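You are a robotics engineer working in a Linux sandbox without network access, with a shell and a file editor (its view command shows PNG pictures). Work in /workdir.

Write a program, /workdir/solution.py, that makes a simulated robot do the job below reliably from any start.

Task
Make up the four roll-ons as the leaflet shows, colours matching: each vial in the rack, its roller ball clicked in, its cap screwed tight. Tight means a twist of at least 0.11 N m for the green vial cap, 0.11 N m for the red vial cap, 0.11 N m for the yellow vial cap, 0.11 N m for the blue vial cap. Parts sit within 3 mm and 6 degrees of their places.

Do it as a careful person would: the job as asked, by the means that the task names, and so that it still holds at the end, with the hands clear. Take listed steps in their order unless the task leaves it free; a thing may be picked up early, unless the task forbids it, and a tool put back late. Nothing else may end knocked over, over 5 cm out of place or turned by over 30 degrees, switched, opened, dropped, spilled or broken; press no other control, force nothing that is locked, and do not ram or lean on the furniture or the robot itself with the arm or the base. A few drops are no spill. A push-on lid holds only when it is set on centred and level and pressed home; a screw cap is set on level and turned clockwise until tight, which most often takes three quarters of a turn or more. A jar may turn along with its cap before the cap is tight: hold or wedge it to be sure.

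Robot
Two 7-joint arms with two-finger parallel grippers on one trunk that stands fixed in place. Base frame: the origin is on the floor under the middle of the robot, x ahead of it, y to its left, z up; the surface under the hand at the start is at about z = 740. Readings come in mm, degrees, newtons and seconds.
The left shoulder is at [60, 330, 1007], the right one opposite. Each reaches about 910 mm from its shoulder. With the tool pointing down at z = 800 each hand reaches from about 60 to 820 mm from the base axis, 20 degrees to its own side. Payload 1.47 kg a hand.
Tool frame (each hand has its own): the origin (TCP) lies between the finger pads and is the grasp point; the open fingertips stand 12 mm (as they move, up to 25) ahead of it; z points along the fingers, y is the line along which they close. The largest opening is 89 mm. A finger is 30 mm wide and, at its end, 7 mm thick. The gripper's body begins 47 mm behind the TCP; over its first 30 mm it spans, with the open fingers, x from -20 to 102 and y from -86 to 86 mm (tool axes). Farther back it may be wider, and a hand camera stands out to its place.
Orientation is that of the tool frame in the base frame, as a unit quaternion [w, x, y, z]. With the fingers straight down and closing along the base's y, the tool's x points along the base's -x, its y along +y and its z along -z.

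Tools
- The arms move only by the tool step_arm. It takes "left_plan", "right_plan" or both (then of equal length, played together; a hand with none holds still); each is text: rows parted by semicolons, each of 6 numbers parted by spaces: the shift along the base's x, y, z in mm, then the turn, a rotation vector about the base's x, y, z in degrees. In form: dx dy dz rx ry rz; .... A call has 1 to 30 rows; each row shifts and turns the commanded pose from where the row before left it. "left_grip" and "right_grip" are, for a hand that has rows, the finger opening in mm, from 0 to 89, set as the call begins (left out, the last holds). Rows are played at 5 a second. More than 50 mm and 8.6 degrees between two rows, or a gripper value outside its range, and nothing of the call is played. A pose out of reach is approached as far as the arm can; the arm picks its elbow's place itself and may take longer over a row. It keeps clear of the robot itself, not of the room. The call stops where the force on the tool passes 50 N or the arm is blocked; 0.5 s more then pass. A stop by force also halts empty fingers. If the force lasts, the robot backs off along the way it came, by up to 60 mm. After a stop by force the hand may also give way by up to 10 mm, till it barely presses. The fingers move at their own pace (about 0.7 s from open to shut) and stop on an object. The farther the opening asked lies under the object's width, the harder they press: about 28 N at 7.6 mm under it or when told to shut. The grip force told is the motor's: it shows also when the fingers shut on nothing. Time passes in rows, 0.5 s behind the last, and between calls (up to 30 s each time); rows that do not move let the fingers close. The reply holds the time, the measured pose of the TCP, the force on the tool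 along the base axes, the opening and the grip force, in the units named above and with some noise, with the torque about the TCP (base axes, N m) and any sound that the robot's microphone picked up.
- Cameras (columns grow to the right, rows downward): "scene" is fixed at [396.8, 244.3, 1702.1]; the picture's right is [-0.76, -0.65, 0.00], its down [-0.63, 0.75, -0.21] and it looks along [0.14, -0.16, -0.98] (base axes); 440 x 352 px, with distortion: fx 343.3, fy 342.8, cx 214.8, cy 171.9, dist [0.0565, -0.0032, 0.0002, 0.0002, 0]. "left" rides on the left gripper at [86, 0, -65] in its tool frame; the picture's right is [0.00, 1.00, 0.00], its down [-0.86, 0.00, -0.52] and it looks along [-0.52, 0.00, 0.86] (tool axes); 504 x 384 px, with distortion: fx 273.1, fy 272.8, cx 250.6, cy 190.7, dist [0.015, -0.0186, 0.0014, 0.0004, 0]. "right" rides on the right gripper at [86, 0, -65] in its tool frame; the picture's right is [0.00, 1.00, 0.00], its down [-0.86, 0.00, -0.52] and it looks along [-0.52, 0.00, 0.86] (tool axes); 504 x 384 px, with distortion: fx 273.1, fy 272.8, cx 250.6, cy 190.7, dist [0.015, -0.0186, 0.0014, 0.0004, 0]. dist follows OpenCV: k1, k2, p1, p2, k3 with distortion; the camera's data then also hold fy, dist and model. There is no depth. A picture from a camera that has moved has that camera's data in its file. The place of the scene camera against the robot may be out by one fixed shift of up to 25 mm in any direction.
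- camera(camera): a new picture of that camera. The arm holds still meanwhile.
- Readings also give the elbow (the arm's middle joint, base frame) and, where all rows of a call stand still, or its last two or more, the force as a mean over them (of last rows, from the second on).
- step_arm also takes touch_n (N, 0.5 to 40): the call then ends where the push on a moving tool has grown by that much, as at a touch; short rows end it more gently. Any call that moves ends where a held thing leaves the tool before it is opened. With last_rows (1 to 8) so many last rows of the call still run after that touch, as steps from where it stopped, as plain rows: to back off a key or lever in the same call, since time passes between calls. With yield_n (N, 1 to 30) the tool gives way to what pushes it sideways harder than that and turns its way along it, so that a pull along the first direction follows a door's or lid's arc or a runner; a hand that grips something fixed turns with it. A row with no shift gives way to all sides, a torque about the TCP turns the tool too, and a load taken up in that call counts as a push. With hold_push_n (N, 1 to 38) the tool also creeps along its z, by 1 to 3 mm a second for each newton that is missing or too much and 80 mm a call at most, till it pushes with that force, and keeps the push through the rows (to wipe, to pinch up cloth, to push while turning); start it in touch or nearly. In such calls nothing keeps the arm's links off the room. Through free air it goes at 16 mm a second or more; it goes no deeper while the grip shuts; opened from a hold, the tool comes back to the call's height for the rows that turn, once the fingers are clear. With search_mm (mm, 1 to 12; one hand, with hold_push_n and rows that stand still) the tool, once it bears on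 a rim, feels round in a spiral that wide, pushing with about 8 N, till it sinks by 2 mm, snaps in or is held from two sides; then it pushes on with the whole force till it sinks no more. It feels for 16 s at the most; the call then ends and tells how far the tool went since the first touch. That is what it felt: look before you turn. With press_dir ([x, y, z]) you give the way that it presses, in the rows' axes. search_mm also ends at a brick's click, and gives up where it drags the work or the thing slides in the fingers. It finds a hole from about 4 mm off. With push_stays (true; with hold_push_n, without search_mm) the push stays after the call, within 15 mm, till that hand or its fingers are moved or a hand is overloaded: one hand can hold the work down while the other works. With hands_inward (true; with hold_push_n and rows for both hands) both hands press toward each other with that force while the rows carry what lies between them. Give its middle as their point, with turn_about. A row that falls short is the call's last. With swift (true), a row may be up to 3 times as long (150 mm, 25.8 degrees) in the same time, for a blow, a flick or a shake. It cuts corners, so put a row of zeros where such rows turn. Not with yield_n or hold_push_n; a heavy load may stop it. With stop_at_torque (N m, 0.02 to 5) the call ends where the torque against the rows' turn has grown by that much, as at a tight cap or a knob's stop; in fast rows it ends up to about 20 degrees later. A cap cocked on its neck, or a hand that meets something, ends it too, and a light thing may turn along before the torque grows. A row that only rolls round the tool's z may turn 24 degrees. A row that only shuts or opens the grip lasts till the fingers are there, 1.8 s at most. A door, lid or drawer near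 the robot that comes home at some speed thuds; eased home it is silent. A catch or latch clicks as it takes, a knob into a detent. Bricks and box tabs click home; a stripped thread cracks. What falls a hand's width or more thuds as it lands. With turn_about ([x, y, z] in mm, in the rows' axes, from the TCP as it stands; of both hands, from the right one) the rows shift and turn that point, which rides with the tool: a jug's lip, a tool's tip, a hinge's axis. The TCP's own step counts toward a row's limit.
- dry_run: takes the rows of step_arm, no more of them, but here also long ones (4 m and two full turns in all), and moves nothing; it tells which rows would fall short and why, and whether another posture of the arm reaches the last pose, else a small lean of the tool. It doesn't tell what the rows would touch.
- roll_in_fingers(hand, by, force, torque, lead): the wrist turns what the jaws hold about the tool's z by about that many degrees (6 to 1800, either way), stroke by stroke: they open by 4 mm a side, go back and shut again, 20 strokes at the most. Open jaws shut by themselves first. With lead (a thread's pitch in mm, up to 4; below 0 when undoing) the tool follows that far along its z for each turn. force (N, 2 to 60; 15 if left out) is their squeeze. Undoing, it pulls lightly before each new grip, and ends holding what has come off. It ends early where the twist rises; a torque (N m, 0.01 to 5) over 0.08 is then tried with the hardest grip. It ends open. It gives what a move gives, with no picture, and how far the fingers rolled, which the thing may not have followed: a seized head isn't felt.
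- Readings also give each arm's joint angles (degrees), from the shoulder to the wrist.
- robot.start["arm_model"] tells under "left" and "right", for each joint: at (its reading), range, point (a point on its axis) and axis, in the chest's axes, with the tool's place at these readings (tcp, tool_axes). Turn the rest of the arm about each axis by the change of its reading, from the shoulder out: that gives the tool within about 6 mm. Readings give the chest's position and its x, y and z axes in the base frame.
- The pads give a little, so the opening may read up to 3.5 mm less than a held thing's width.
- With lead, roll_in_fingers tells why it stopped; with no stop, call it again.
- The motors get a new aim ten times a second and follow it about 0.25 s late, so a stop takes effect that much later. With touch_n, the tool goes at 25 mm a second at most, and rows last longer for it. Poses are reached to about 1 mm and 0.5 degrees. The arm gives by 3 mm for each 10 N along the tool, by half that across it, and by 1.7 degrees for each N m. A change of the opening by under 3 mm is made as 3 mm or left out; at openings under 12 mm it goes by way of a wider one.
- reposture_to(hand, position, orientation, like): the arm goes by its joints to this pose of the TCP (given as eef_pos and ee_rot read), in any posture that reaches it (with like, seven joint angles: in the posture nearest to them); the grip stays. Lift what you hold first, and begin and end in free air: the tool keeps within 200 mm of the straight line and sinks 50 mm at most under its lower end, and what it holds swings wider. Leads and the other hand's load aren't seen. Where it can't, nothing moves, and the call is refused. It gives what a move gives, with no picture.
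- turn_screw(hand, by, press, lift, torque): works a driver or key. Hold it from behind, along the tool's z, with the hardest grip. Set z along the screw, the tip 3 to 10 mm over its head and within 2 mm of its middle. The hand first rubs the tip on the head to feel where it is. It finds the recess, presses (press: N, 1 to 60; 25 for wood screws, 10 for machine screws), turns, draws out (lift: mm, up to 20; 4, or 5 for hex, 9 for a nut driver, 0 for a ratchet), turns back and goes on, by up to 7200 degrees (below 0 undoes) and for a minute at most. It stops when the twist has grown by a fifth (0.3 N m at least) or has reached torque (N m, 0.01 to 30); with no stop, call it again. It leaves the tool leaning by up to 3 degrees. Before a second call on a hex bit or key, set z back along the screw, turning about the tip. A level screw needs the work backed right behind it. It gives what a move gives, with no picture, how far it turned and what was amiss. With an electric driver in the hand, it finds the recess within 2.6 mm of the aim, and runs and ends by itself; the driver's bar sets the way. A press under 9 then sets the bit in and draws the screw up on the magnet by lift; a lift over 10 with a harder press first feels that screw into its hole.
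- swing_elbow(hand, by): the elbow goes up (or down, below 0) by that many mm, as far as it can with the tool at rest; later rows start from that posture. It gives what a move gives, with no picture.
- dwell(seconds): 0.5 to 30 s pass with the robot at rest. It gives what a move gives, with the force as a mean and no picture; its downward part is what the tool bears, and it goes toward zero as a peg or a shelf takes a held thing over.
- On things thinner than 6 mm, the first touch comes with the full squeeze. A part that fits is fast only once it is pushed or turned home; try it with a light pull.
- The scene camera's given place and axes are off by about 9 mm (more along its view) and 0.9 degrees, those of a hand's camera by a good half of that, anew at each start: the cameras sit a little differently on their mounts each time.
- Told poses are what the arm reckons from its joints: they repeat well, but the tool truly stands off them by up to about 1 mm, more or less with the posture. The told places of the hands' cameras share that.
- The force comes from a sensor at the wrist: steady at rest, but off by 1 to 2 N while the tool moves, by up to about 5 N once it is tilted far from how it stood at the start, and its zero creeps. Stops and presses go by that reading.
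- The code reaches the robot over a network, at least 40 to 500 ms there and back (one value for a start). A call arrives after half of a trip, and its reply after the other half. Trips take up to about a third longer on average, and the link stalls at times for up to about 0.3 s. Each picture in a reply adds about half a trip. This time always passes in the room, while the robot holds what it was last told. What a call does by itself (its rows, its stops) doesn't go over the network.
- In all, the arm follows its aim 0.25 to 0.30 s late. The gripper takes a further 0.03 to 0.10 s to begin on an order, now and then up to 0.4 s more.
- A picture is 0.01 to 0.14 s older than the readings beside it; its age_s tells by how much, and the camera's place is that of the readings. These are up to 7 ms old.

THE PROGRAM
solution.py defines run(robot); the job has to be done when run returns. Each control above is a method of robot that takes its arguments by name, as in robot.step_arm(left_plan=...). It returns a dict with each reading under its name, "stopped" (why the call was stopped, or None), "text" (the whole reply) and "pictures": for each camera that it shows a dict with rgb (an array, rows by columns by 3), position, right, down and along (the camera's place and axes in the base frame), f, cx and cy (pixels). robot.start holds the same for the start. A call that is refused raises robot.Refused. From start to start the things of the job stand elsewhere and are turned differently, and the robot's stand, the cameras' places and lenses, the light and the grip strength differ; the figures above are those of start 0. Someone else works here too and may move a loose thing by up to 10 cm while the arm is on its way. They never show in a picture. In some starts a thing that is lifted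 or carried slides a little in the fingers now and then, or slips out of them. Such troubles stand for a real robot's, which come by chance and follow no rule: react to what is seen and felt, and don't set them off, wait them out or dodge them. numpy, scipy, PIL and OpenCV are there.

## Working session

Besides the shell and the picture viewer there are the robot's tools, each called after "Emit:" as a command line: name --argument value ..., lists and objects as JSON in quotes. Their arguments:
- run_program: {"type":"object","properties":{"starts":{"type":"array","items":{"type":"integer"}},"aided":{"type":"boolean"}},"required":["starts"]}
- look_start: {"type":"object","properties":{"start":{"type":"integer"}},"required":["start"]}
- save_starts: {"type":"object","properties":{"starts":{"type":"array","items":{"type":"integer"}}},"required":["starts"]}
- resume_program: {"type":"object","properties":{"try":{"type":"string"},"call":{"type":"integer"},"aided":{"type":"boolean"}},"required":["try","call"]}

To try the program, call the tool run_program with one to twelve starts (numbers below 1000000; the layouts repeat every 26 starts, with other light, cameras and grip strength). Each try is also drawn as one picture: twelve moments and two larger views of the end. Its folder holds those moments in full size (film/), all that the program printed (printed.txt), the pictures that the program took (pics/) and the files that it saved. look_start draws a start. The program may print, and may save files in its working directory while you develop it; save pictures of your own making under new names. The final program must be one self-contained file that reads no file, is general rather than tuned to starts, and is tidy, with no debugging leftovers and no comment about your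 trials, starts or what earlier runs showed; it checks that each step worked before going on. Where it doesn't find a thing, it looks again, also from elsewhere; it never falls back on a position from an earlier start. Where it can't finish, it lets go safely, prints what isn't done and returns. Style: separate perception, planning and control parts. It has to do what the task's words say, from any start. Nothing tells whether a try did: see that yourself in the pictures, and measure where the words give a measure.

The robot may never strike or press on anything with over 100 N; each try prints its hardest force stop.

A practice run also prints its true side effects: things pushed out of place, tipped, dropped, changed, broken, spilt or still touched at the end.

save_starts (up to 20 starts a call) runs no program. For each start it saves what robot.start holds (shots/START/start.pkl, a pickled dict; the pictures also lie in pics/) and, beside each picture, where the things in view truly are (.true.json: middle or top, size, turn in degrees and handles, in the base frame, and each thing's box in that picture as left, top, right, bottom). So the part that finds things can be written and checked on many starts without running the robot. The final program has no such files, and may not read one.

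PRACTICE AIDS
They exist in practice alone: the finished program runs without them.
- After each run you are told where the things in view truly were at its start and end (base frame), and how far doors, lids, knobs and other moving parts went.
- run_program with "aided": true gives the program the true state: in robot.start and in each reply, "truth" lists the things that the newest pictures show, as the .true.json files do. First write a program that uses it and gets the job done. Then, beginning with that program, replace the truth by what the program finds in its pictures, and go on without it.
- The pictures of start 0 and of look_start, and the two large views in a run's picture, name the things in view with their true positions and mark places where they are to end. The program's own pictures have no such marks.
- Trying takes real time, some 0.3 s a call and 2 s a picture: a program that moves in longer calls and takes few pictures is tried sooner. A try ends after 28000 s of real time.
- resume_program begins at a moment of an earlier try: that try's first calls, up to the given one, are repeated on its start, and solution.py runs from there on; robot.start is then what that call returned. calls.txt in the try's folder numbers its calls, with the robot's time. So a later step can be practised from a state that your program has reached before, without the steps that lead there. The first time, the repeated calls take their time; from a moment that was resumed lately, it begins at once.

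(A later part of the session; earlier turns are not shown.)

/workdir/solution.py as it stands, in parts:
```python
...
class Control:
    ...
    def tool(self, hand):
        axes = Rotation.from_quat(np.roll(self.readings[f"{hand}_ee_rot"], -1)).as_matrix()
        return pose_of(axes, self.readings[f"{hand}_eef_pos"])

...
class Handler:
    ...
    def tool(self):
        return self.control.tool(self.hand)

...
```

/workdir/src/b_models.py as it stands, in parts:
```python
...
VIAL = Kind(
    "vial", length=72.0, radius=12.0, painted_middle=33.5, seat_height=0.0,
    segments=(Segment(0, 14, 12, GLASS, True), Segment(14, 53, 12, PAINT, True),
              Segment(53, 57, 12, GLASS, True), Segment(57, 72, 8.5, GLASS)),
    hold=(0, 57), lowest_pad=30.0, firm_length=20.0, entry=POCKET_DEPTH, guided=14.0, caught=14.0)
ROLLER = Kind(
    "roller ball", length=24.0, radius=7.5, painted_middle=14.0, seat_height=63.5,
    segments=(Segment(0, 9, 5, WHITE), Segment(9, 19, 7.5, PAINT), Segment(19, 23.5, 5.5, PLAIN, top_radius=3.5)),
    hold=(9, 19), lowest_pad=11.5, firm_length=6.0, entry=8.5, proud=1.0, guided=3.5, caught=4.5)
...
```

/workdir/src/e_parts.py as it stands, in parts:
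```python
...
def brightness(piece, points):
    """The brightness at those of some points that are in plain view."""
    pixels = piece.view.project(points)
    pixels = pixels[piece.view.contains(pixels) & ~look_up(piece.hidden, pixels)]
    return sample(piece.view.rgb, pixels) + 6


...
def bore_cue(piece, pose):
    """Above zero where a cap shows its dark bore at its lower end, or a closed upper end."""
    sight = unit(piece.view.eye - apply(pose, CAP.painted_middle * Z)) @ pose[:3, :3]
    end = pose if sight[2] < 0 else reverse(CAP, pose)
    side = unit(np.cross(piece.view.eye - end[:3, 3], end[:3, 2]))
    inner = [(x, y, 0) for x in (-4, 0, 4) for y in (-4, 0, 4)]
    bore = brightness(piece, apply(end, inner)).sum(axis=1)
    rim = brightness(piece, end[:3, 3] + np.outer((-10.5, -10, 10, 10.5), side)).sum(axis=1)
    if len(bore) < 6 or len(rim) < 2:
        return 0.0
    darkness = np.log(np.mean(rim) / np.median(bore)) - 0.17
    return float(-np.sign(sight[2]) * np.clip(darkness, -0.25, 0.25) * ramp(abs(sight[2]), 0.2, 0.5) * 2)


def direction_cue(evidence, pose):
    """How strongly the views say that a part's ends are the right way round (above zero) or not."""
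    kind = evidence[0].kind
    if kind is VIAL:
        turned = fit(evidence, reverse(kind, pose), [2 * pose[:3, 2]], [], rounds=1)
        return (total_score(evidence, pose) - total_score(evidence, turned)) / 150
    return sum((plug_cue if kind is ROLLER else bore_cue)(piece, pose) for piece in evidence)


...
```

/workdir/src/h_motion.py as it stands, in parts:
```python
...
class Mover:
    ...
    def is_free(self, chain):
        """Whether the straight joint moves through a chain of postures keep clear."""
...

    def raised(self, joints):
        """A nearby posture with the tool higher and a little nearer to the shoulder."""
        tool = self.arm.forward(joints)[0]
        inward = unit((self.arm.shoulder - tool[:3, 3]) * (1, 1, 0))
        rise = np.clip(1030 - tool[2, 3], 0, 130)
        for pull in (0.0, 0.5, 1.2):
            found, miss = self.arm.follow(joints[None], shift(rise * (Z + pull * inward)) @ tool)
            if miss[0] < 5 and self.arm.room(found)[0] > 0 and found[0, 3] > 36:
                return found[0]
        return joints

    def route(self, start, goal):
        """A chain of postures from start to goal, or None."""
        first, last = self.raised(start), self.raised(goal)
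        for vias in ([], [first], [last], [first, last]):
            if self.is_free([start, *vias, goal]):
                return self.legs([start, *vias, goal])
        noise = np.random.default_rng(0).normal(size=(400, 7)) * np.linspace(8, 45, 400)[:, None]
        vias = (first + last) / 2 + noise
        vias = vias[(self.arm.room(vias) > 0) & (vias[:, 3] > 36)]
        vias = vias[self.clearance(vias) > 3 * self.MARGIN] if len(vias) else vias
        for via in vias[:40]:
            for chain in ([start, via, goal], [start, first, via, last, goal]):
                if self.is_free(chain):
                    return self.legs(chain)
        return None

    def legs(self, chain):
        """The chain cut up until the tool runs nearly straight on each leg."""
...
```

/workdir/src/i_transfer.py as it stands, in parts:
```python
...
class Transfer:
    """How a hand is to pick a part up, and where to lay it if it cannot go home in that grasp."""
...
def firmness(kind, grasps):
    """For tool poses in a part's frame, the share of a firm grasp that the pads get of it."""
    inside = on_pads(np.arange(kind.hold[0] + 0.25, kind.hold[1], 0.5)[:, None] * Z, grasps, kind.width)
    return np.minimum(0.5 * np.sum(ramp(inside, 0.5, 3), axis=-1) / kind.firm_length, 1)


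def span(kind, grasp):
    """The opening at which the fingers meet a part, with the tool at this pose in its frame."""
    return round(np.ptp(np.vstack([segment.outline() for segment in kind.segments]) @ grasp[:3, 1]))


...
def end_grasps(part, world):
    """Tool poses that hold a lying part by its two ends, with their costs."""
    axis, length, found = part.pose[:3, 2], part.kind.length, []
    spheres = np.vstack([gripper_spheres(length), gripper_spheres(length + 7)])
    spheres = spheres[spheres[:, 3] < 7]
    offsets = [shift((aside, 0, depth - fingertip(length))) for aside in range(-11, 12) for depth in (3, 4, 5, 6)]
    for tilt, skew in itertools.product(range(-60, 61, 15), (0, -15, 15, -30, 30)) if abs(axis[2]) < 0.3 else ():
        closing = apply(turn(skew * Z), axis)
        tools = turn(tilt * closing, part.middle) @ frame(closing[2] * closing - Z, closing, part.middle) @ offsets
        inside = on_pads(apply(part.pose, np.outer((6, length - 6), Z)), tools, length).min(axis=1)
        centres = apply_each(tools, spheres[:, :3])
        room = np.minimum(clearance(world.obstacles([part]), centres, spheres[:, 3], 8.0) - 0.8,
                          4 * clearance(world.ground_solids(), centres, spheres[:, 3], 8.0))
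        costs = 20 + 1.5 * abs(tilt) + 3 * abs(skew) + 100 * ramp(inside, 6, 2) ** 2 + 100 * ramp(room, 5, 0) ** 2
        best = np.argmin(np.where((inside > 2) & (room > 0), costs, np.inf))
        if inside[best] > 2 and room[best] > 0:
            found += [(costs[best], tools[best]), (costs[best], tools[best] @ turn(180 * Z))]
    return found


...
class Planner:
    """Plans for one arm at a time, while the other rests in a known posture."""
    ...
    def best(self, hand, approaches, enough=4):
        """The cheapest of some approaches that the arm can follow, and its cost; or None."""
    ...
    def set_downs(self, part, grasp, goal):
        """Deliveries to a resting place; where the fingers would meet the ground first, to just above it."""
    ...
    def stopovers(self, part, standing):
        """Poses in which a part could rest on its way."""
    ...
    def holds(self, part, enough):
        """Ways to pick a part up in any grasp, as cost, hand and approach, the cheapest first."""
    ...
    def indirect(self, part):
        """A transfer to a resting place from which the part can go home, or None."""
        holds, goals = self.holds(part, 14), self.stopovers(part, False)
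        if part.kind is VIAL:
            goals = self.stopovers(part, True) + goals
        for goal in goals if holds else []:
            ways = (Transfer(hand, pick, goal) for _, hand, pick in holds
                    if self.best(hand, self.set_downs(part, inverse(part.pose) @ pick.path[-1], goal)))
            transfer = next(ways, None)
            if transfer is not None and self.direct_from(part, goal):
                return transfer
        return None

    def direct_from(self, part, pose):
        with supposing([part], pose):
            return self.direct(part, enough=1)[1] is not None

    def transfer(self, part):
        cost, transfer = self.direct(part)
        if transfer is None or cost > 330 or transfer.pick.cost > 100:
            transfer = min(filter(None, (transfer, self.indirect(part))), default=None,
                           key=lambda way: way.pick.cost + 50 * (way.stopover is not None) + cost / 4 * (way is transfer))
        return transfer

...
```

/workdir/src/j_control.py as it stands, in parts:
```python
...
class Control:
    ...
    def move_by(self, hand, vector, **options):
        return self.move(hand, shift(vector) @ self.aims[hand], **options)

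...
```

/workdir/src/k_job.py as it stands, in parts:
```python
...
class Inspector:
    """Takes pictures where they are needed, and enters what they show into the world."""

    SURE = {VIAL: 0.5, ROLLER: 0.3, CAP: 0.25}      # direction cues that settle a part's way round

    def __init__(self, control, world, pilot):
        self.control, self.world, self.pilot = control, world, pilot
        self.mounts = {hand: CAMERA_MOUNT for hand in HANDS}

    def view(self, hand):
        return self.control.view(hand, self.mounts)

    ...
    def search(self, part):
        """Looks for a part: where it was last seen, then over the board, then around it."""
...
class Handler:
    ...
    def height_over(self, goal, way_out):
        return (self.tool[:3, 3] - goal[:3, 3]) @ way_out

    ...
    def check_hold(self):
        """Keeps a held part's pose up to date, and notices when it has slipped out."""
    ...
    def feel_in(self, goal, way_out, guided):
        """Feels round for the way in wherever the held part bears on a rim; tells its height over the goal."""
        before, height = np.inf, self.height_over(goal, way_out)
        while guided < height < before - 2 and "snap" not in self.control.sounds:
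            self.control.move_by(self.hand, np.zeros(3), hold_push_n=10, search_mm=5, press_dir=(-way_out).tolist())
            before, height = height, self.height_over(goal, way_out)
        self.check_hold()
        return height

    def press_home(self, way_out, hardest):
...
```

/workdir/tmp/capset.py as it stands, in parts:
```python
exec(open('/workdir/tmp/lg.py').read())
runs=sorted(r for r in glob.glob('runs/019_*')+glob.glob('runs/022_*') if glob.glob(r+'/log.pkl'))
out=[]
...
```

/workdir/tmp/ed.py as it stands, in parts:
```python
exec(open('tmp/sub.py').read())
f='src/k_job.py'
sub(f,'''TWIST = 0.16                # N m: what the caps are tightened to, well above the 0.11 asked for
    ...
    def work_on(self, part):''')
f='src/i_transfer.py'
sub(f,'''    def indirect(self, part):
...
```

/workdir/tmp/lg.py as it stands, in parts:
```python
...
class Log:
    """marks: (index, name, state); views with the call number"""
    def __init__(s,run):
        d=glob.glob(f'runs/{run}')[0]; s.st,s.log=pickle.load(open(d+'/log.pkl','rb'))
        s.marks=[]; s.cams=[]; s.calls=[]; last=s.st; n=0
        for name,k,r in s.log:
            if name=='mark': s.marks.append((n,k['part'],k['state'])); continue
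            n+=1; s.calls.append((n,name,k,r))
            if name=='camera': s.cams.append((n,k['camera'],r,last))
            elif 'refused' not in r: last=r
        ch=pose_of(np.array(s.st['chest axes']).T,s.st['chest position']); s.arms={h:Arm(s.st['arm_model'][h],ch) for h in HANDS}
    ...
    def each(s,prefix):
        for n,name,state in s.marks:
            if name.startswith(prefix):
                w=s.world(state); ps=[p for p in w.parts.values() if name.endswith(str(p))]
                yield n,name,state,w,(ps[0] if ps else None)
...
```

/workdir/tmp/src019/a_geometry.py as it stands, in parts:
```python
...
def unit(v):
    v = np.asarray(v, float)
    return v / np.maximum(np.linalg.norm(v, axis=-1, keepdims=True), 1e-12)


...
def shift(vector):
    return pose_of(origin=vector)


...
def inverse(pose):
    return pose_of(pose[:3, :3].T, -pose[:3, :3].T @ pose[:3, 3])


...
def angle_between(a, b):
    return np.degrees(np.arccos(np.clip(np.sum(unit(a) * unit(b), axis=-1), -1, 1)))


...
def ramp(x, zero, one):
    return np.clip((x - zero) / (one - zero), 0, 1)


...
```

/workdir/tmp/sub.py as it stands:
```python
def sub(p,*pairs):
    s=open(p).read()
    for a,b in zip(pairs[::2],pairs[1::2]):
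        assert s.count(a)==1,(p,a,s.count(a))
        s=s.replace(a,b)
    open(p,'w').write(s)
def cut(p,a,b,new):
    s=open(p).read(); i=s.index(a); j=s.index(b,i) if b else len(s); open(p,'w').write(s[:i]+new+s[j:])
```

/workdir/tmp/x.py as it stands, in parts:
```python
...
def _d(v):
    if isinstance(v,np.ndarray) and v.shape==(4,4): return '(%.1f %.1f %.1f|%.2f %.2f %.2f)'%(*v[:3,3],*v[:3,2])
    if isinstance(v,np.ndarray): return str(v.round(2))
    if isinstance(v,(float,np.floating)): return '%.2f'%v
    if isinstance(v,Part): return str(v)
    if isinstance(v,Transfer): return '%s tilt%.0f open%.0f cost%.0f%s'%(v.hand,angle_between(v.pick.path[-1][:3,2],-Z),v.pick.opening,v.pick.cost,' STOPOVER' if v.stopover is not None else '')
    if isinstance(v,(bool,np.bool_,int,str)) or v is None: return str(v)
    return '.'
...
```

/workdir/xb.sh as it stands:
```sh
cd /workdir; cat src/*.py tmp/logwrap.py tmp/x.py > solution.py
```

```bash
cd /workdir && cat tmp/sub.py tmp/rf.py; grep -n -B12 -A12 "no free way" runs/022_start21/trace.txt | grep -v track_roll_on | cut -c1-150; python3 tmp/rf.py 022_start21 022_start15 022_start18 | cut -c1-220
```

```text
def sub(p,*pairs):
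    s=open(p).read()
    for a,b in zip(pairs[::2],pairs[1::2]):
        assert s.count(a)==1,(p,a,s.count(a))
        s=s.replace(a,b)
    open(p,'w').write(s)
def cut(p,a,b,new):
    s=open(p).read(); i=s.index(a); j=s.index(b,i) if b else len(s); open(p,'w').write(s[:i]+new+s[j:])
exec(open('/workdir/tmp/lg.py').read())
rows=[]
for run in sys.argv[1:]:
    L=Log(run); last=L.st
    for n,name,k,r in L.calls:
        if name=='reposture_to':
            h=k['hand']; a=np.array(last[h+'_joint angles']); b=np.array(k['like']); arm=L.arms[h]
            T=arm.forward(np.linspace(a,b,13))[0]; t=T[:,:3,3]
            astray=np.linalg.norm(t-np.linspace(t[0],t[-1],13),axis=1).max(); sunk=min(t[0,2],t[-1,2])-t[:,2].min()
            o=HANDS[1-HANDS.index(h)]
            rows.append((run[9:],n,h,'refused' in r and r['refused'][:30],a,b,t[0],t[-1],astray,sunk,np.linalg.norm(rotation_between(T[0],T[-1])),arm.room(b[None])[0],np.array(last[o+'_eef_pos']),last[h+'_finger_gap'],None if 'refused' in r else np.array(r[h+'_joint angles'])))
        if name!='camera' and 'refused' not in r: last=r
pickle.dump(rows,open('tmp/rep.pkl','wb'))
np.set_printoptions(precision=0)
print(len(rows),sum(bool(r[3]) for r in rows))
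for r in rows:
    if r[3]: print(r[0],r[1],r[2][0],r[4].astype(int),r[5].astype(int),r[6].astype(int),r[7].astype(int),'ast%.0f snk%.0f rot%.0f room%.0f gap%.0f'%(*r[8:12],r[13]))
104- 278  497s transfer(blue roller ball) -> left tilt0 open31 cost0 
105- 282  502s glance_at(blue roller ball) -> (677.4 152.3 755.5|0.65 -0.76 0.00) moved [ 0.1 -0.4  0. ] turned 0.0
106- 286  507s lower() -> False height -0.2 lateral 0.7 force [-0.1  0.1  0.1]
107- 288  509s slide_in_fingers(blue roller ball) -> -1.00 
108- 289  512s pick_up(blue roller ball) -> None gap 14.8
109- 290  512s slide_in_fingers(blue roller ball) -> -0.50 
110-   REFUSED reposture_to it found no way there; nothing moved
111-   REFUSED reposture_to it found no way there; nothing moved
112-   REFUSED reposture_to it found no way there; nothing moved
113-   REFUSED reposture_to it found no way there; nothing moved
114-   REFUSED reposture_to it found no way there; nothing moved
115-   REFUSED reposture_to it found no way there; nothing moved
116:Setback: there is no free way for the arm.
117- 306  558s lower() -> True height 11.1 lateral 0.3 force [-0.2  0.2  0.3]
118- 308  561s put_down() -> None gap 24.4
119- 308  561s recover() -> None gap 24.4
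120- 313  568s track_rack() -> True (537.2 -72.3 781.1|-0.07 0.00 1.00) yaw -127.2
125- 318  576s track_part(yellow roller ball) -> 0.01 moved [-0.5 -0.2  0. ] turned 2.2
126- 321  580s track_part(yellow roller ball) -> 0.28 moved [-0.2  0.2  0. ] turned 1.4
127- 324  584s track_part(yellow roller ball) -> 0.43 moved [-0.1 -0.2  0. ] turned 1.0
128- 324  584s transfer(yellow roller ball) -> right tilt0 open31 cost0 
711 17
21 292 l [-139  -56  118   45   47   96  -48] [-52 -76 103 115 -69  24 154] [694 133 994] [ 472 -136  918] ast95 snk0 rot102 room7 gap15
21 294 l [-95 -67 109  80  -9  60  51] [-52 -76 103 115 -69  24 154] [656  58 958] [ 472 -136  918] ast43 snk0 rot68 room7 gap15
21 296 l [-74 -70 107  97 -41  43 104] [-52 -76 103 115 -69  24 154] [589 -59 966] [ 472 -136  918] ast14 snk0 rot34 room7 gap15
21 298 l [-72 -66 102  98 -40  42  97] [-47 -99  95 121 -21   7 122] [ 589  -59 1029] [ 472 -136  918] ast32 snk0 rot34 room3 gap15
21 299 l [-72 -66 102  98 -40  42  97] [-60 -82  99 109 -31  25 109] [ 589  -59 1029] [ 531 -105  943] ast9 snk0 rot16 room19 gap15
21 301 l [-66 -76  99 104 -32  33 101] [-60 -82  99 109 -31  25 109] [560 -85 979] [ 531 -105  943] ast2 snk0 rot8 room19 gap15
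21 406 l [-37  35  68 109  60  64  17] [-23  53  65 130 154  53 142] [ 470  -57 1066] [ 478 -124  913] ast69 snk0 rot144 room6 gap15
15 316 l [ 49  32 -35 106  -9 -13  29] [107  36 -85 117 -86 -34 -59] [750  86 990] [ 468 -102  974] ast58 snk0 rot175 room20 gap15
15 318 l [ 78  34 -60 111 -48 -23 -14] [107  36 -85 117 -86 -34 -59] [629 -61 991] [ 468 -102  974] ast17 snk0 rot90 room20 gap15
15 455 r [ 106  -18 -106  127  -23   49 -150] [ 112   14  -90  138  -85   50 -150] [ 515 -347  864] [ 559 -297  967] ast29 snk0 rot100 room11 gap24
15 518 r [109 -48 -84 125 128  -4  60] [ 121  -90 -108  153  160   74   98] [ 571 -143  973] [497 -54 911] ast56 snk0 rot127 room1 gap24
15 569 r [ 133  -49 -124   82  -35   76   39] [114  -2 -84  98 -33  94  60] [ 646 -408  866] [ 501 -242 1107] ast68 snk0 rot38 room33 gap24
18 216 l [ -11   50   54   54  -42   83 -156] [   7   26   45  110 -122   67  127] [726 159 995] [ 616  -56 1023] ast50 snk4 rot174 room34 gap24
18 408 r [  32   -3    5  116    0   67 -142] [  24   32   35  102 -120   79  128] [416 -44 992] [ 611   95 1030] ast102 snk27 rot174 room33 gap15
18 504 r [   6   43   39   60  -36   70 -140] [  11   39   39  108 -134   59  134] [698 -22 998] [612  91 887] ast71 snk0 rot175 room26 gap24
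18 544 r [ -48   23   75  102  -23   73 -102] [   0   30   54  114 -131   78  129] [ 553 -185  994] [ 616   44 1030] ast109 snk28 rot151 room29 gap24
18 607 l [  24   46   46   55  -32   88 -158] [   5   24   45  117 -127   75  133] [ 503 -148  992] [ 618   -8 1030] ast78 snk12 rot149 room28 gap24
```

```bash
cd /workdir && cp -r src tmp/src022 && cat > tmp/e.py <<'E'
exec(open('tmp/sub.py').read())
cut('src/e_parts.py','    side = unit(np.cross(piece.view.eye - end[:3, 3], end[:3, 2]))','\n\ndef direction_cue','''    side = unit(np.cross(piece.view.eye - end[:3, 3], end[:3, 2]))
    spots = np.array([spot for spot in itertools.product(np.linspace(-1, 1, 9), repeat=2) if np.hypot(*spot) <= 1])
    bore = brightness(piece, end[:3, 3] + spots @ (9 * side, 6 * np.cross(end[:3, 2], side))).sum(axis=1)
    rim = brightness(piece, end[:3, 3] + np.outer((-10.5, -10, 10, 10.5), side)).sum(axis=1)
    if len(bore) < 30 or len(rim) < 2:
        return 0.0
    darkness = np.log(np.mean(rim) / np.percentile(bore, 12)) - 0.45        # a part of the bore may be lit
    return float(-np.sign(sight[2]) * np.clip(darkness, -0.25, 0.25) * ramp(abs(sight[2]), 0.2, 0.5) * 2)
''')
sub('src/k_job.py','CAP: 0.25}','CAP: 0.4}',
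'''        before, height = np.inf, self.height_over(goal, way_out)
        while guided < height < before - 2 and "snap" not in self.control.sounds:
            self.control.move_by(self.hand, np.zeros(3), hold_push_n=10, search_mm=5, press_dir=(-way_out).tolist())
            before, height = height, self.height_over(goal, way_out)
        self.check_hold()
        return height
''','''        def bears_on_rim():
            return self.height_over(goal, way_out) > guided and "snap" not in self.control.sounds

        def push(**options):
            self.control.move_by(self.hand, np.zeros(3), hold_push_n=10, press_dir=(-way_out).tolist(), **options)

        if bears_on_rim():
            push(rest=14)
        before = np.inf
        while bears_on_rim() and self.height_over(goal, way_out) < before - 2:
            before = self.height_over(goal, way_out)
            push(search_mm=5)
        self.check_hold()
        return self.height_over(goal, way_out)
''')
sub('src/i_transfer.py',
'''        costs = 20 + 1.5 * abs(tilt)''','''        costs = risk + 1.5 * abs(tilt)''',
'''    offsets = [shift((aside, 0, depth''','''    risk = 200 if part.kind is ROLLER else 40       # a roller may skid on its ball and spring out
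    offsets = [shift((aside, 0, depth''')
cut('src/i_transfer.py','        holds, goals = self.holds(part, 14), self.stopovers(part, False)','    def direct_from','''        goals = (self.stopovers(part, True) if part.kind is VIAL else []) + self.stopovers(part, False)
        leads_home = functools.cache(lambda rank: self.direct_from(part, goals[rank]))
        ways = itertools.product(self.holds(part, 14), range(len(goals)))
        for (_, hand, pick), rank in sorted(ways, key=lambda way: way[0][0] + 8 * way[1]):
            grasp = inverse(part.pose) @ pick.path[-1]
            if self.best(hand, self.set_downs(part, grasp, goals[rank])) and leads_home(rank):
                return Transfer(hand, pick, goals[rank])
        return None

''')
E
python3 tmp/e.py && cat > tmp/replan.py <<'E'
exec(open('/workdir/tmp/lg.py').read())
runs=sorted(r for r in glob.glob('runs/019_*')+glob.glob('runs/022_*') if glob.glob(r+'/log.pkl'))
import re
for run in runs[int(sys.argv[1])::2]:
    tr=[l for l in open(run+'/trace.txt') if ' transfer(' in l]
    if not any('STOPOVER' in l for l in tr): continue
    L=Log(run[5:])
    for (n,name,state,w,p),line in zip(L.each('transfer'),tr):
        if 'STOPOVER' not in line: continue
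        pl=Planner(w,L.arms,state['resting']); t=time.time(); T=pl.transfer(p)
        old=re.search(r'-> (.*) STOP',line).group(1)
        if T is None: print(run[5:],n,p,old,'=> None'); continue
        g=inverse(p.pose)@T.pick.path[-1]; s=span(p.kind,g)
        new='%s tilt%.0f open%.0f cost%.0f'%(T.hand,angle_between(T.pick.path[-1][:3,2],-Z),T.pick.opening,T.pick.cost)
        if new!=old or s>p.kind.width+3: print(run[5:],n,p,old,'=>',new if new!=old else '','ENDS' if s>p.kind.width+3 else 'firm%.1f'%firmness(p.kind,g),'direct' if T.stopover is None else '','%.0fs'%(time.time()-t))
E
sh two.sh tmp/replan.py | sort | cut -c1-170
```

```text
019_start1 169 green roller ball right tilt15 open39 cost10 =>  ENDS  4s
019_start1 485 yellow cap right tilt0 open51 cost16 =>  ENDS  5s
019_start11 202 green roller ball right tilt15 open32 cost154 => left tilt46 open31 cost78 firm0.5  4s
019_start11 226 red roller ball right tilt0 open40 cost0 => right tilt8 open22 cost131 firm0.9 direct 2s
019_start4 173 green roller ball left tilt0 open40 cost0 =>  ENDS  4s
019_start4 278 blue roller ball left tilt0 open40 cost14 => left tilt8 open26 cost117 firm1.0  2s
019_start4 574 yellow cap left tilt0 open51 cost0 => right tilt16 open35 cost83 firm1.0  3s
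019_start7 205 red roller ball left tilt46 open26 cost45 => left tilt45 open26 cost141 firm0.9  1s
019_start8 395 yellow roller ball left tilt12 open26 cost47 => left tilt0 open31 cost46 firm1.0 direct 1s
019_start8 443 blue roller ball left tilt2 open31 cost20 => left tilt12 open26 cost47 firm1.0  2s
019_start9 472 yellow roller ball right tilt0 open40 cost0 => right tilt16 open31 cost0 firm1.0  2s
022_start13 263 yellow roller ball right tilt16 open40 cost29 => left tilt28 open31 cost56 firm0.9  3s
022_start15 415 green cap right tilt30 open51 cost19 =>  ENDS  2s
022_start18 364 blue roller ball right tilt15 open35 cost40 =>  ENDS  3s
022_start19 334 blue roller ball right tilt30 open41 cost44 => right tilt13 open20 cost270 firm1.0  4s
022_start19 794 green cap left tilt0 open51 cost0 =>  ENDS  6s
022_start20 414 green cap left tilt0 open51 cost0 =>  ENDS  5s
022_start22 239 yellow roller ball left tilt60 open40 cost37 =>  ENDS  1s
022_start25 331 blue roller ball right tilt45 open41 cost54 =>  ENDS  1s
022_start25 87 green vial left tilt45 open29 cost274 => left tilt60 open31 cost143 firm1.0  1s
```

```bash
cd /workdir && cat > tmp/e.py <<'E'
exec(open('tmp/sub.py').read())
sub('src/h_motion.py','''    def raised(self, joints):''','''    def raised(self, joints, most):''',
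'''np.clip(1030 - tool[2, 3], 0, 130)''','''np.clip(1030 - tool[2, 3], 0, most)''',
'''        """A chain of postures from start to goal, or None."""
        first, last = self.raised(start), self.raised(goal)
        for vias in ([], [first], [last], [first, last]):
            if self.is_free([start, *vias, goal]):
                return self.legs([start, *vias, goal])
''','''        """A chain of postures from start to goal that is no higher than need be, or None."""
        if self.is_free([start, goal]):
            return self.legs([start, goal])
        for rise in (55, 130):
            first, last = self.raised(start, rise), self.raised(goal, rise)
            for vias in ([first], [last], [first, last]):
                if self.is_free([start, *vias, goal]):
                    return self.legs([start, *vias, goal])
''')
E
python3 tmp/e.py && sh xb.sh && python3 -c "import ast;ast.parse(open('solution.py').read())"; df -h /workdir | tail -1; du -sh runs | cut -f1
```

```text
/dev/vda        252G  7.0G   75G   9% /
4.9G
```

Emit:
run_program --starts '[49,50,52,53,54,56,57,58,59,60,61,63]' --aided true

```text
start 49: the program ran to its end; ended at 1477 s after 647 calls; force stops 0; side effects: none; picture: runs/023_start49/film.png
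truly, at the start (base frame, mm): vial rack middle [526.0, 18.0, 764.0], turned -151.0 degrees; rosemary oil vial middle [712.0, 330.0, 784.0], turned -24.0 degrees; hibiscus oil vial middle [570.0, 260.0, 784.0], turned -106.0 degrees; argan oil vial middle [432.0, 317.0, 752.0], turned -84.0 degrees; mint oil vial middle [719.0, 234.0, 784.0], turned 117.0 degrees; green roller ball middle [729.0, 56.0, 755.0], turned 11.0 degrees; green vial cap middle [681.0, -31.0, 760.0], turned -27.0 degrees; red roller ball middle [713.0, 186.0, 755.0], turned -34.0 degrees; red vial cap middle [448.0, -151.0, 752.0], turned 4.0 degrees; yellow roller ball middle [741.0, -97.0, 755.0], turned -90.0 degrees; yellow vial cap middle [544.0, -112.0, 760.0], turned 28.0 degrees; blue roller ball middle [676.0, 178.0, 755.0], turned -61.0 degrees; blue vial cap middle [623.0, -195.0, 760.0], turned 57.0 degrees; roll-on kit board middle [621.0, 47.0, 749.0], turned -89.0 degrees
truly, at the end (base frame, mm): vial rack middle [526.0, 18.0, 764.0], turned -151.0 degrees; rosemary oil vial middle [596.0, 45.0, 796.0], turned 116.0 degrees; hibiscus oil vial middle [552.0, 21.0, 795.0], turned -154.0 degrees; argan oil vial middle [508.0, -3.0, 794.0], turned 26.0 degrees; mint oil vial middle [464.0, -27.0, 793.0], turned -64.0 degrees; green vial cap middle [595.0, 45.0, 836.0], turned 109.0 degrees; red vial cap middle [551.0, 21.0, 835.0], turned 154.0 degrees; yellow vial cap middle [507.0, -3.0, 834.0], turned -58.0 degrees; blue vial cap middle [463.0, -27.0, 833.0], turned -25.0 degrees
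REFUSED reposture_to it found no way there; nothing moved|REFUSED reposture_to it found no way there; nothing moved|All four roll-ons are made up.|real 1494 s, of it in calls 1365

start 50: the program ran to its end; ended at 1187 s after 616 calls; force stops 0; side effects: none; picture: runs/023_start50/film.png
truly, at the start (base frame, mm): vial rack middle [566.0, 61.0, 765.0], turned -90.0 degrees; rosemary oil vial middle [587.0, 268.0, 784.0], turned -148.0 degrees; hibiscus oil vial middle [449.0, 256.0, 776.0], turned -37.0 degrees; argan oil vial middle [525.0, 313.0, 784.0], turned -178.0 degrees; mint oil vial middle [724.0, 208.0, 784.0], turned -90.0 degrees; green roller ball middle [655.0, 154.0, 755.0], turned 154.0 degrees; green vial cap middle [724.0, -139.0, 760.0], turned 121.0 degrees; red roller ball middle [729.0, 274.0, 755.0], turned 53.0 degrees; red vial cap middle [506.0, -201.0, 760.0], turned -35.0 degrees; yellow roller ball middle [651.0, -67.0, 755.0], turned -157.0 degrees; yellow vial cap middle [481.0, -89.0, 760.0], turned 102.0 degrees; blue roller ball middle [628.0, -31.0, 755.0], turned -153.0 degrees; blue vial cap middle [618.0, -273.0, 752.0], turned 50.0 degrees
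truly, at the end (base frame, mm): vial rack middle [566.0, 61.0, 765.0], turned -90.0 degrees; rosemary oil vial middle [577.0, 136.0, 796.0], turned 87.0 degrees; hibiscus oil vial middle [576.0, 86.0, 796.0], turned -93.0 degrees; argan oil vial middle [576.0, 36.0, 796.0], turned 177.0 degrees; mint oil vial middle [576.0, -14.0, 796.0], turned -93.0 degrees; green vial cap middle [577.0, 136.0, 836.0], turned -13.0 degrees; red vial cap middle [576.0, 86.0, 836.0], turned -6.0 degrees; yellow vial cap middle [576.0, 36.0, 836.0], turned -2.0 degrees; blue vial cap middle [576.0, -14.0, 836.0], turned -8.0 degrees
REFUSED reposture_to it found no way there; nothing moved|All four roll-ons are made up.|real 1301 s, of it in calls 1169

start 52: the program ran to its end; ended at 1147 s after 619 calls; force stops 0; side effects: none; picture: runs/023_start52/film.png
truly, at the start (base frame, mm): vial rack middle [524.0, 25.0, 764.0], turned -7.0 degrees; rosemary oil vial middle [691.0, 288.0, 784.0], turned -46.0 degrees; hibiscus oil vial middle [553.0, 244.0, 784.0], turned 49.0 degrees; argan oil vial middle [504.0, 289.0, 784.0], turned -85.0 degrees; mint oil vial middle [618.0, 272.0, 784.0], turned 55.0 degrees; green roller ball middle [738.0, 261.0, 755.0], turned 96.0 degrees; green vial cap middle [742.0, 12.0, 760.0], turned -173.0 degrees; red roller ball middle [723.0, 211.0, 755.0], turned -2.0 degrees; red vial cap middle [526.0, -164.0, 760.0], turned 137.0 degrees; yellow roller ball middle [724.0, -86.0, 755.0], turned 14.0 degrees; yellow vial cap middle [491.0, -118.0, 760.0], turned -145.0 degrees; blue roller ball middle [724.0, 93.0, 755.0], turned -45.0 degrees; blue vial cap middle [594.0, -271.0, 752.0], turned -148.0 degrees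; roll-on kit board middle [618.0, 60.0, 749.0], turned -90.0 degrees
truly, at the end (base frame, mm): vial rack middle [522.0, 25.0, 764.0], turned -7.0 degrees; rosemary oil vial middle [449.0, 44.0, 793.0], turned 81.0 degrees; hibiscus oil vial middle [498.0, 38.0, 794.0], turned 81.0 degrees; argan oil vial middle [548.0, 32.0, 795.0], turned -9.0 degrees; mint oil vial middle [597.0, 26.0, 796.0], turned -100.0 degrees; green vial cap middle [448.0, 44.0, 833.0], turned -131.0 degrees; red vial cap middle [497.0, 38.0, 834.0], turned -86.0 degrees; yellow vial cap middle [547.0, 32.0, 835.0], turned -90.0 degrees; blue vial cap middle [597.0, 26.0, 836.0], turned -71.0 degrees
REFUSED reposture_to it found no way there; nothing moved|REFUSED reposture_to it found no way there; nothing moved|REFUSED reposture_to it found no way there; nothing moved|All four roll-ons are made up.|real 1247 s, of it in calls 1129

start 53: the program ran to its end; ended at 1271 s after 675 calls; force stops 0; side effects: none; picture: runs/023_start53/film.png
truly, at the start (base frame, mm): vial rack middle [539.0, 9.0, 764.0], turned 163.0 degrees; rosemary oil vial middle [629.0, 285.0, 776.0], turned 53.0 degrees; hibiscus oil vial middle [491.0, 143.0, 784.0], turned 155.0 degrees; argan oil vial middle [568.0, 200.0, 784.0], turned -70.0 degrees; mint oil vial middle [629.0, 178.0, 784.0], turned -59.0 degrees; green roller ball middle [730.0, -15.0, 755.0], turned -177.0 degrees; green vial cap middle [715.0, -249.0, 760.0], turned -24.0 degrees; red roller ball middle [626.0, 140.0, 755.0], turned -168.0 degrees; red vial cap middle [549.0, -248.0, 760.0], turned 23.0 degrees; yellow roller ball middle [689.0, 173.0, 755.0], turned -15.0 degrees; yellow vial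 cap middle [550.0, -151.0, 760.0], turned 13.0 degrees; blue roller ball middle [739.0, 37.0, 755.0], turned -118.0 degrees; blue vial cap middle [592.0, -152.0, 760.0], turned -89.0 degrees; roll-on kit board middle [618.0, -40.0, 749.0], turned -90.0 degrees
truly, at the end (base frame, mm): vial rack middle [538.0, 13.0, 764.0], turned 160.0 degrees; rosemary oil vial middle [604.0, -22.0, 796.0], turned 67.0 degrees; hibiscus oil vial middle [557.0, -5.0, 795.0], turned 158.0 degrees; argan oil vial middle [511.0, 13.0, 794.0], turned 157.0 degrees; mint oil vial middle [464.0, 30.0, 793.0], turned 157.0 degrees; green vial cap middle [604.0, -22.0, 836.0], turned 92.0 degrees; red vial cap middle [557.0, -5.0, 835.0], turned 72.0 degrees; yellow vial cap middle [510.0, 13.0, 834.0], turned -95.0 degrees; blue vial cap middle [463.0, 30.0, 834.0], turned -17.0 degrees
REFUSED reposture_to it found no way there; nothing moved|All four roll-ons are made up.|real 1399 s, of it in calls 1251

start 54: the program ran to its end; ended at 1353 s after 740 calls; force stops 0; side effects: none; picture: runs/023_start54/film.png
truly, at the start (base frame, mm): vial rack middle [578.0, -40.0, 765.0], turned -90.0 degrees; rosemary oil vial middle [658.0, 306.0, 776.0], turned -50.0 degrees; hibiscus oil vial middle [504.0, 114.0, 784.0], turned -91.0 degrees; argan oil vial middle [431.0, 250.0, 752.0], turned -52.0 degrees; mint oil vial middle [663.0, -83.0, 784.0], turned -15.0 degrees; green roller ball middle [660.0, -131.0, 755.0], turned -25.0 degrees; green vial cap middle [661.0, -22.0, 760.0], turned 163.0 degrees; red roller ball middle [654.0, 111.0, 755.0], turned 157.0 degrees; red vial cap middle [451.0, -234.0, 752.0], turned 178.0 degrees; yellow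 roller ball middle [725.0, 153.0, 755.0], turned 147.0 degrees; yellow vial cap middle [575.0, -195.0, 760.0], turned 147.0 degrees; blue roller ball middle [733.0, -232.0, 755.0], turned 171.0 degrees; blue vial cap middle [587.0, -354.0, 752.0], turned -174.0 degrees; roll-on kit board middle [618.0, -40.0, 749.0], turned -90.0 degrees
truly, at the end (base frame, mm): vial rack middle [578.0, -40.0, 765.0], turned -90.0 degrees; rosemary oil vial middle [588.0, 35.0, 796.0], turned -2.0 degrees; hibiscus oil vial middle [588.0, -15.0, 796.0], turned -92.0 degrees; argan oil vial middle [588.0, -65.0, 796.0], turned -2.0 degrees; mint oil vial middle [588.0, -115.0, 796.0], turned 178.0 degrees; green vial cap middle [588.0, 35.0, 836.0], turned -52.0 degrees; red vial cap middle [588.0, -15.0, 836.0], turned 159.0 degrees; yellow vial cap middle [588.0, -65.0, 836.0], turned -34.0 degrees; blue roller ball middle [588.0, -115.0, 836.0], turned -73.0 degrees; blue vial cap middle [588.0, -115.0, 836.0], turned 102.0 degrees
Setback: the yellow vial does not sit in the fingers as it should.|REFUSED reposture_to it found no way there; nothing moved|REFUSED reposture_to it found no way there; nothing moved|REFUSED reposture_to it found no way there; nothing moved|Setback: the fingers missed the blue cap.|Setback: the blue cap is not where it was.|All four roll-ons are made up.|real 1451 s, of it in calls 1304

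start 56: the program ran to its end; ended at 1495 s after 702 calls; force stops 0; side effects: none; picture: runs/023_start56/film.png
truly, at the start (base frame, mm): vial rack middle [543.0, -19.0, 764.0], turned -168.0 degrees; rosemary oil vial middle [699.0, 364.0, 776.0], turned -13.0 degrees; hibiscus oil vial middle [454.0, 199.0, 776.0], turned 142.0 degrees; argan oil vial middle [503.0, 263.0, 784.0], turned 102.0 degrees; mint oil vial middle [684.0, -85.0, 784.0], turned -28.0 degrees; green roller ball middle [700.0, 110.0, 755.0], turned 89.0 degrees; green vial cap middle [717.0, -146.0, 760.0], turned 55.0 degrees; red roller ball middle [736.0, 159.0, 755.0], turned -137.0 degrees; red vial cap middle [510.0, -215.0, 760.0], turned 114.0 degrees; yellow roller ball middle [652.0, 220.0, 755.0], turned -72.0 degrees; yellow vial cap middle [417.0, -117.0, 752.0], turned 13.0 degrees; blue roller ball middle [672.0, 72.0, 755.0], turned 168.0 degrees; blue vial cap middle [663.0, -330.0, 752.0], turned 153.0 degrees; roll-on kit board middle [618.0, 10.0, 749.0], turned -90.0 degrees
truly, at the end (base frame, mm): vial rack middle [543.0, -19.0, 764.0], turned -168.0 degrees; rosemary oil vial middle [618.0, -14.0, 796.0], turned -170.0 degrees; hibiscus oil vial middle [569.0, -24.0, 795.0], turned 99.0 degrees; argan oil vial middle [521.0, -34.0, 794.0], turned 9.0 degrees; mint oil vial middle [472.0, -44.0, 794.0], turned 99.0 degrees; green vial cap middle [618.0, -14.0, 836.0], turned 117.0 degrees; red vial cap middle [569.0, -24.0, 835.0], turned 126.0 degrees; yellow vial cap middle [520.0, -34.0, 835.0], turned 15.0 degrees; blue vial cap middle [471.0, -44.0, 834.0], turned -37.0 degrees
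REFUSED reposture_to it found no way there; nothing moved|Setback: the red roller ball did not go into its place.|Setback: the red roller ball did not go into its place.|All four roll-ons are made up.|real 1566 s, of it in calls 1429

start 57: the program ran to its end; ended at 1435 s after 682 calls; force stops 0; side effects: none; picture: runs/023_start57/film.png
truly, at the start (base frame, mm): vial rack middle [532.0, -59.0, 765.0], turned -81.0 degrees; rosemary oil vial middle [630.0, 245.0, 784.0], turned -28.0 degrees; hibiscus oil vial middle [526.0, 139.0, 784.0], turned -16.0 degrees; argan oil vial middle [542.0, 193.0, 784.0], turned -39.0 degrees; mint oil vial middle [647.0, -102.0, 784.0], turned 9.0 degrees; green roller ball middle [613.0, 139.0, 755.0], turned 161.0 degrees; green vial cap middle [669.0, -180.0, 760.0], turned 129.0 degrees; red roller ball middle [719.0, -37.0, 755.0], turned 104.0 degrees; red vial cap middle [454.0, -282.0, 756.0], turned -125.0 degrees; yellow roller ball middle [689.0, 174.0, 755.0], turned -69.0 degrees; yellow vial cap middle [492.0, -220.0, 760.0], turned -144.0 degrees; blue roller ball middle [718.0, -177.0, 755.0], turned 121.0 degrees; blue vial cap middle [662.0, -373.0, 752.0], turned 115.0 degrees; roll-on kit board middle [606.0, -38.0, 749.0], turned -92.0 degrees
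truly, at the end (base frame, mm): vial rack middle [533.0, -59.0, 765.0], turned -81.0 degrees; rosemary oil vial middle [531.0, 16.0, 796.0], turned -84.0 degrees; hibiscus oil vial middle [539.0, -33.0, 796.0], turned -84.0 degrees; argan oil vial middle [546.0, -82.0, 796.0], turned 6.0 degrees; mint oil vial middle [554.0, -132.0, 796.0], turned 6.0 degrees; green vial cap middle [531.0, 16.0, 836.0], turned 17.0 degrees; red vial cap middle [539.0, -33.0, 836.0], turned 17.0 degrees; yellow vial cap middle [546.0, -82.0, 836.0], turned 25.0 degrees; blue vial cap middle [554.0, -132.0, 836.0], turned 67.0 degrees
REFUSED reposture_to it found no way there; nothing moved|Setback: the fingers missed the red roller ball.|Setback: the red roller ball is not where it was.|REFUSED reposture_to it found no way there; nothing moved|REFUSED reposture_to it found no way there; nothing moved|REFUSED reposture_to it found no way there; nothing moved|All four roll-ons are made up.|real 1481 s, of it in calls 1338

start 58: the program ran to its end; ended at 1488 s after 668 calls; force stops 0; side effects: none; picture: runs/023_start58/film.png
truly, at the start (base frame, mm): vial rack middle [520.0, 4.0, 764.0], turned 36.0 degrees; rosemary oil vial middle [766.0, 270.0, 752.0], turned -168.0 degrees; hibiscus oil vial middle [475.0, 181.0, 784.0], turned 127.0 degrees; argan oil vial middle [489.0, 253.0, 784.0], turned -25.0 degrees; mint oil vial middle [768.0, -95.0, 773.0], turned -179.0 degrees; green roller ball middle [705.0, -138.0, 755.0], turned 69.0 degrees; green vial cap middle [704.0, -177.0, 760.0], turned 131.0 degrees; red roller ball middle [614.0, 195.0, 755.0], turned -16.0 degrees; red vial cap middle [534.0, -274.0, 760.0], turned -42.0 degrees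; yellow roller ball middle [647.0, 208.0, 755.0], turned 9.0 degrees; yellow vial cap middle [439.0, -131.0, 752.0], turned 166.0 degrees; blue roller ball middle [755.0, 84.0, 747.0], turned -153.0 degrees; blue vial cap middle [610.0, -330.0, 752.0], turned -90.0 degrees; roll-on kit board middle [603.0, -4.0, 749.0], turned -87.0 degrees
truly, at the end (base frame, mm): vial rack middle [519.0, 4.0, 764.0], turned 36.0 degrees; rosemary oil vial middle [451.0, -32.0, 794.0], turned -57.0 degrees; hibiscus oil vial middle [492.0, -2.0, 794.0], turned 33.0 degrees; argan oil vial middle [532.0, 27.0, 795.0], turned 33.0 degrees; mint oil vial middle [573.0, 56.0, 796.0], turned 123.0 degrees; green vial cap middle [450.0, -32.0, 834.0], turned -25.0 degrees; red vial cap middle [491.0, -3.0, 834.0], turned 118.0 degrees; yellow vial cap middle [532.0, 27.0, 835.0], turned 128.0 degrees; blue vial cap middle [572.0, 56.0, 836.0], turned -65.0 degrees
REFUSED reposture_to it found no way there; nothing moved|All four roll-ons are made up.|real 1536 s, of it in calls 1392

start 59: the program ran to its end; ended at 1169 s after 626 calls; force stops 0; side effects: none; picture: runs/023_start59/film.png
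truly, at the start (base frame, mm): vial rack middle [579.0, 14.0, 765.0], turned -101.0 degrees; rosemary oil vial middle [772.0, 338.0, 776.0], turned -18.0 degrees; hibiscus oil vial middle [617.0, 239.0, 784.0], turned 98.0 degrees; argan oil vial middle [569.0, 242.0, 784.0], turned -60.0 degrees; mint oil vial middle [757.0, 178.0, 784.0], turned -130.0 degrees; green roller ball middle [706.0, 121.0, 755.0], turned -162.0 degrees; green vial cap middle [790.0, -97.0, 759.0], turned 79.0 degrees; red roller ball middle [810.0, 208.0, 747.0], turned -66.0 degrees; red vial cap middle [564.0, -238.0, 760.0], turned 70.0 degrees; yellow roller ball middle [664.0, -62.0, 755.0], turned 89.0 degrees; yellow vial cap middle [598.0, -157.0, 760.0], turned 100.0 degrees; blue roller ball middle [693.0, -155.0, 755.0], turned -180.0 degrees; blue vial cap middle [633.0, -240.0, 760.0], turned 140.0 degrees; roll-on kit board middle [670.0, 8.0, 749.0], turned -89.0 degrees; folded yellow t-shirt middle [842.0, 798.0, 899.0], turned -89.0 degrees
truly, at the end (base frame, mm): vial rack middle [579.0, 14.0, 765.0], turned -101.0 degrees; rosemary oil vial middle [604.0, 86.0, 796.0], turned -14.0 degrees; hibiscus oil vial middle [594.0, 37.0, 796.0], turned 166.0 degrees; argan oil vial middle [584.0, -12.0, 796.0], turned -104.0 degrees; mint oil vial middle [574.0, -61.0, 796.0], turned 166.0 degrees; green vial cap middle [604.0, 86.0, 836.0], turned -91.0 degrees; red vial cap middle [594.0, 37.0, 836.0], turned -8.0 degrees; yellow vial cap middle [584.0, -12.0, 836.0], turned -29.0 degrees; blue vial cap middle [574.0, -61.0, 836.0], turned 13.0 degrees
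Setback: there is no way to pick the red roller ball up.|All four roll-ons are made up.|real 1303 s, of it in calls 1171

start 60: the program ran to its end; ended at 1376 s after 710 calls; force stops 0; side effects: none; picture: runs/023_start60/film.png
truly, at the start (base frame, mm): vial rack middle [520.0, 103.0, 764.0], turned -30.0 degrees; rosemary oil vial middle [755.0, 372.0, 776.0], turned -115.0 degrees; hibiscus oil vial middle [529.0, 235.0, 784.0], turned 128.0 degrees; argan oil vial middle [538.0, 297.0, 784.0], turned 113.0 degrees; mint oil vial middle [746.0, 173.0, 784.0], turned 37.0 degrees; green roller ball middle [766.0, -74.0, 747.0], turned -4.0 degrees; green vial cap middle [694.0, -64.0, 760.0], turned -70.0 degrees; red roller ball middle [715.0, -131.0, 755.0], turned 65.0 degrees; red vial cap middle [519.0, -134.0, 760.0], turned -4.0 degrees; yellow roller ball middle [669.0, 1.0, 755.0], turned 22.0 degrees; yellow vial cap middle [559.0, -70.0, 760.0], turned 36.0 degrees; blue roller ball middle [743.0, 68.0, 755.0], turned 2.0 degrees; blue vial cap middle [624.0, -255.0, 752.0], turned 96.0 degrees; roll-on kit board middle [618.0, 60.0, 749.0], turned -90.0 degrees
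truly, at the end (base frame, mm): vial rack middle [520.0, 103.0, 764.0], turned -30.0 degrees; rosemary oil vial middle [460.0, 150.0, 793.0], turned 58.0 degrees; hibiscus oil vial middle [503.0, 125.0, 794.0], turned 58.0 degrees; argan oil vial middle [546.0, 99.0, 795.0], turned -32.0 degrees; mint oil vial middle [589.0, 74.0, 796.0], turned 147.0 degrees; green vial cap middle [459.0, 150.0, 833.0], turned 3.0 degrees; red vial cap middle [502.0, 125.0, 834.0], turned -93.0 degrees; yellow vial cap middle [545.0, 99.0, 835.0], turned 78.0 degrees; blue vial cap middle [588.0, 74.0, 836.0], turned 98.0 degrees
Setback: the red roller ball does not sit in the fingers as it should.|REFUSED reposture_to it found no way there; nothing moved|Setback: the red roller ball does not sit in the fingers as it should.|Setback: the red roller ball is not where it was.|All four roll-ons are made up.|real 1438 s, of it in calls 1297

start 61: the program ran to its end; ended at 1540 s after 807 calls; force stops 0; side effects: none; picture: runs/023_start61/film.png
truly, at the start (base frame, mm): vial rack middle [571.0, -112.0, 765.0], turned 94.0 degrees; rosemary oil vial middle [652.0, 135.0, 784.0], turned -52.0 degrees; hibiscus oil vial middle [415.0, 49.0, 752.0], turned 52.0 degrees; argan oil vial middle [568.0, 100.0, 784.0], turned -70.0 degrees; mint oil vial middle [601.0, 41.0, 784.0], turned 42.0 degrees; green roller ball middle [737.0, -77.0, 755.0], turned -176.0 degrees; green vial cap middle [614.0, -339.0, 760.0], turned 163.0 degrees; red roller ball middle [656.0, -267.0, 755.0], turned -153.0 degrees; red vial cap middle [531.0, -356.0, 760.0], turned 137.0 degrees; yellow roller ball middle [728.0, -313.0, 755.0], turned 123.0 degrees; yellow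 vial cap middle [533.0, -274.0, 760.0], turned -47.0 degrees; blue roller ball middle [657.0, -147.0, 755.0], turned 169.0 degrees; blue vial cap middle [741.0, -395.0, 760.0], turned 141.0 degrees; roll-on kit board middle [618.0, -140.0, 749.0], turned -90.0 degrees
truly, at the end (base frame, mm): vial rack middle [571.0, -115.0, 765.0], turned 94.0 degrees; rosemary oil vial middle [566.0, -190.0, 796.0], turned 2.0 degrees; hibiscus oil vial middle [562.0, -141.0, 796.0], turned 2.0 degrees; argan oil vial middle [559.0, -91.0, 796.0], turned 92.0 degrees; mint oil vial middle [556.0, -41.0, 796.0], turned -86.0 degrees; green vial cap middle [566.0, -190.0, 836.0], turned 116.0 degrees; red vial cap middle [562.0, -141.0, 836.0], turned -20.0 degrees; yellow vial cap middle [559.0, -91.0, 836.0], turned 11.0 degrees; blue roller ball middle [556.0, -41.0, 836.0], turned 119.0 degrees; blue vial cap middle [739.0, -395.0, 760.0], turned 118.0 degrees
Setback: the blue roller ball did not click in.|Setback: the blue roller ball did not click in.|Setback: the blue roller ball did not click in.|Setback: the blue roller ball did not click in.|Setback: the blue roller ball did not click in.|Setback: the blue roller ball did not click in.|Not done: blue roller ball, blue cap.|real 1735 s, of it in calls 1587

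start 63: the program ran to its end; ended at 1143 s after 619 calls; force stops 0; side effects: none; picture: runs/023_start63/film.png
truly, at the start (base frame, mm): vial rack middle [576.0, -45.0, 765.0], turned -92.0 degrees; rosemary oil vial middle [639.0, 322.0, 776.0], turned -22.0 degrees; hibiscus oil vial middle [514.0, 113.0, 784.0], turned -136.0 degrees; argan oil vial middle [504.0, 186.0, 784.0], turned -129.0 degrees; mint oil vial middle [712.0, -105.0, 784.0], turned 63.0 degrees; green roller ball middle [711.0, -59.0, 755.0], turned -165.0 degrees; green vial cap middle [723.0, -229.0, 760.0], turned 100.0 degrees; red roller ball middle [730.0, -191.0, 755.0], turned 93.0 degrees; red vial cap middle [466.0, -270.0, 756.0], turned -140.0 degrees; yellow roller ball middle [700.0, 135.0, 755.0], turned 116.0 degrees; yellow vial cap middle [555.0, -192.0, 760.0], turned 94.0 degrees; blue roller ball middle [640.0, -29.0, 755.0], turned 106.0 degrees; blue vial cap middle [617.0, -307.0, 760.0], turned 144.0 degrees; roll-on kit board middle [616.0, -47.0, 749.0], turned -92.0 degrees
truly, at the end (base frame, mm): vial rack middle [576.0, -46.0, 765.0], turned -92.0 degrees; rosemary oil vial middle [589.0, 29.0, 796.0], turned -94.0 degrees; hibiscus oil vial middle [587.0, -21.0, 796.0], turned 175.0 degrees; argan oil vial middle [585.0, -71.0, 796.0], turned -95.0 degrees; mint oil vial middle [584.0, -121.0, 796.0], turned 175.0 degrees; green vial cap middle [589.0, 29.0, 836.0], turned 15.0 degrees; red vial cap middle [587.0, -21.0, 836.0], turned 14.0 degrees; yellow vial cap middle [585.0, -71.0, 836.0], turned 21.0 degrees; blue roller ball middle [584.0, -121.0, 836.0], turned -116.0 degrees; blue vial cap middle [584.0,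 -121.0, 836.0], turned 101.0 degrees
REFUSED reposture_to it found no way there; nothing moved|REFUSED reposture_to it found no way there; nothing moved|REFUSED reposture_to it found no way there; nothing moved|REFUSED reposture_to it found no way there; nothing moved|All four roll-ons are made up.|real 1287 s, of it in calls 1146
```

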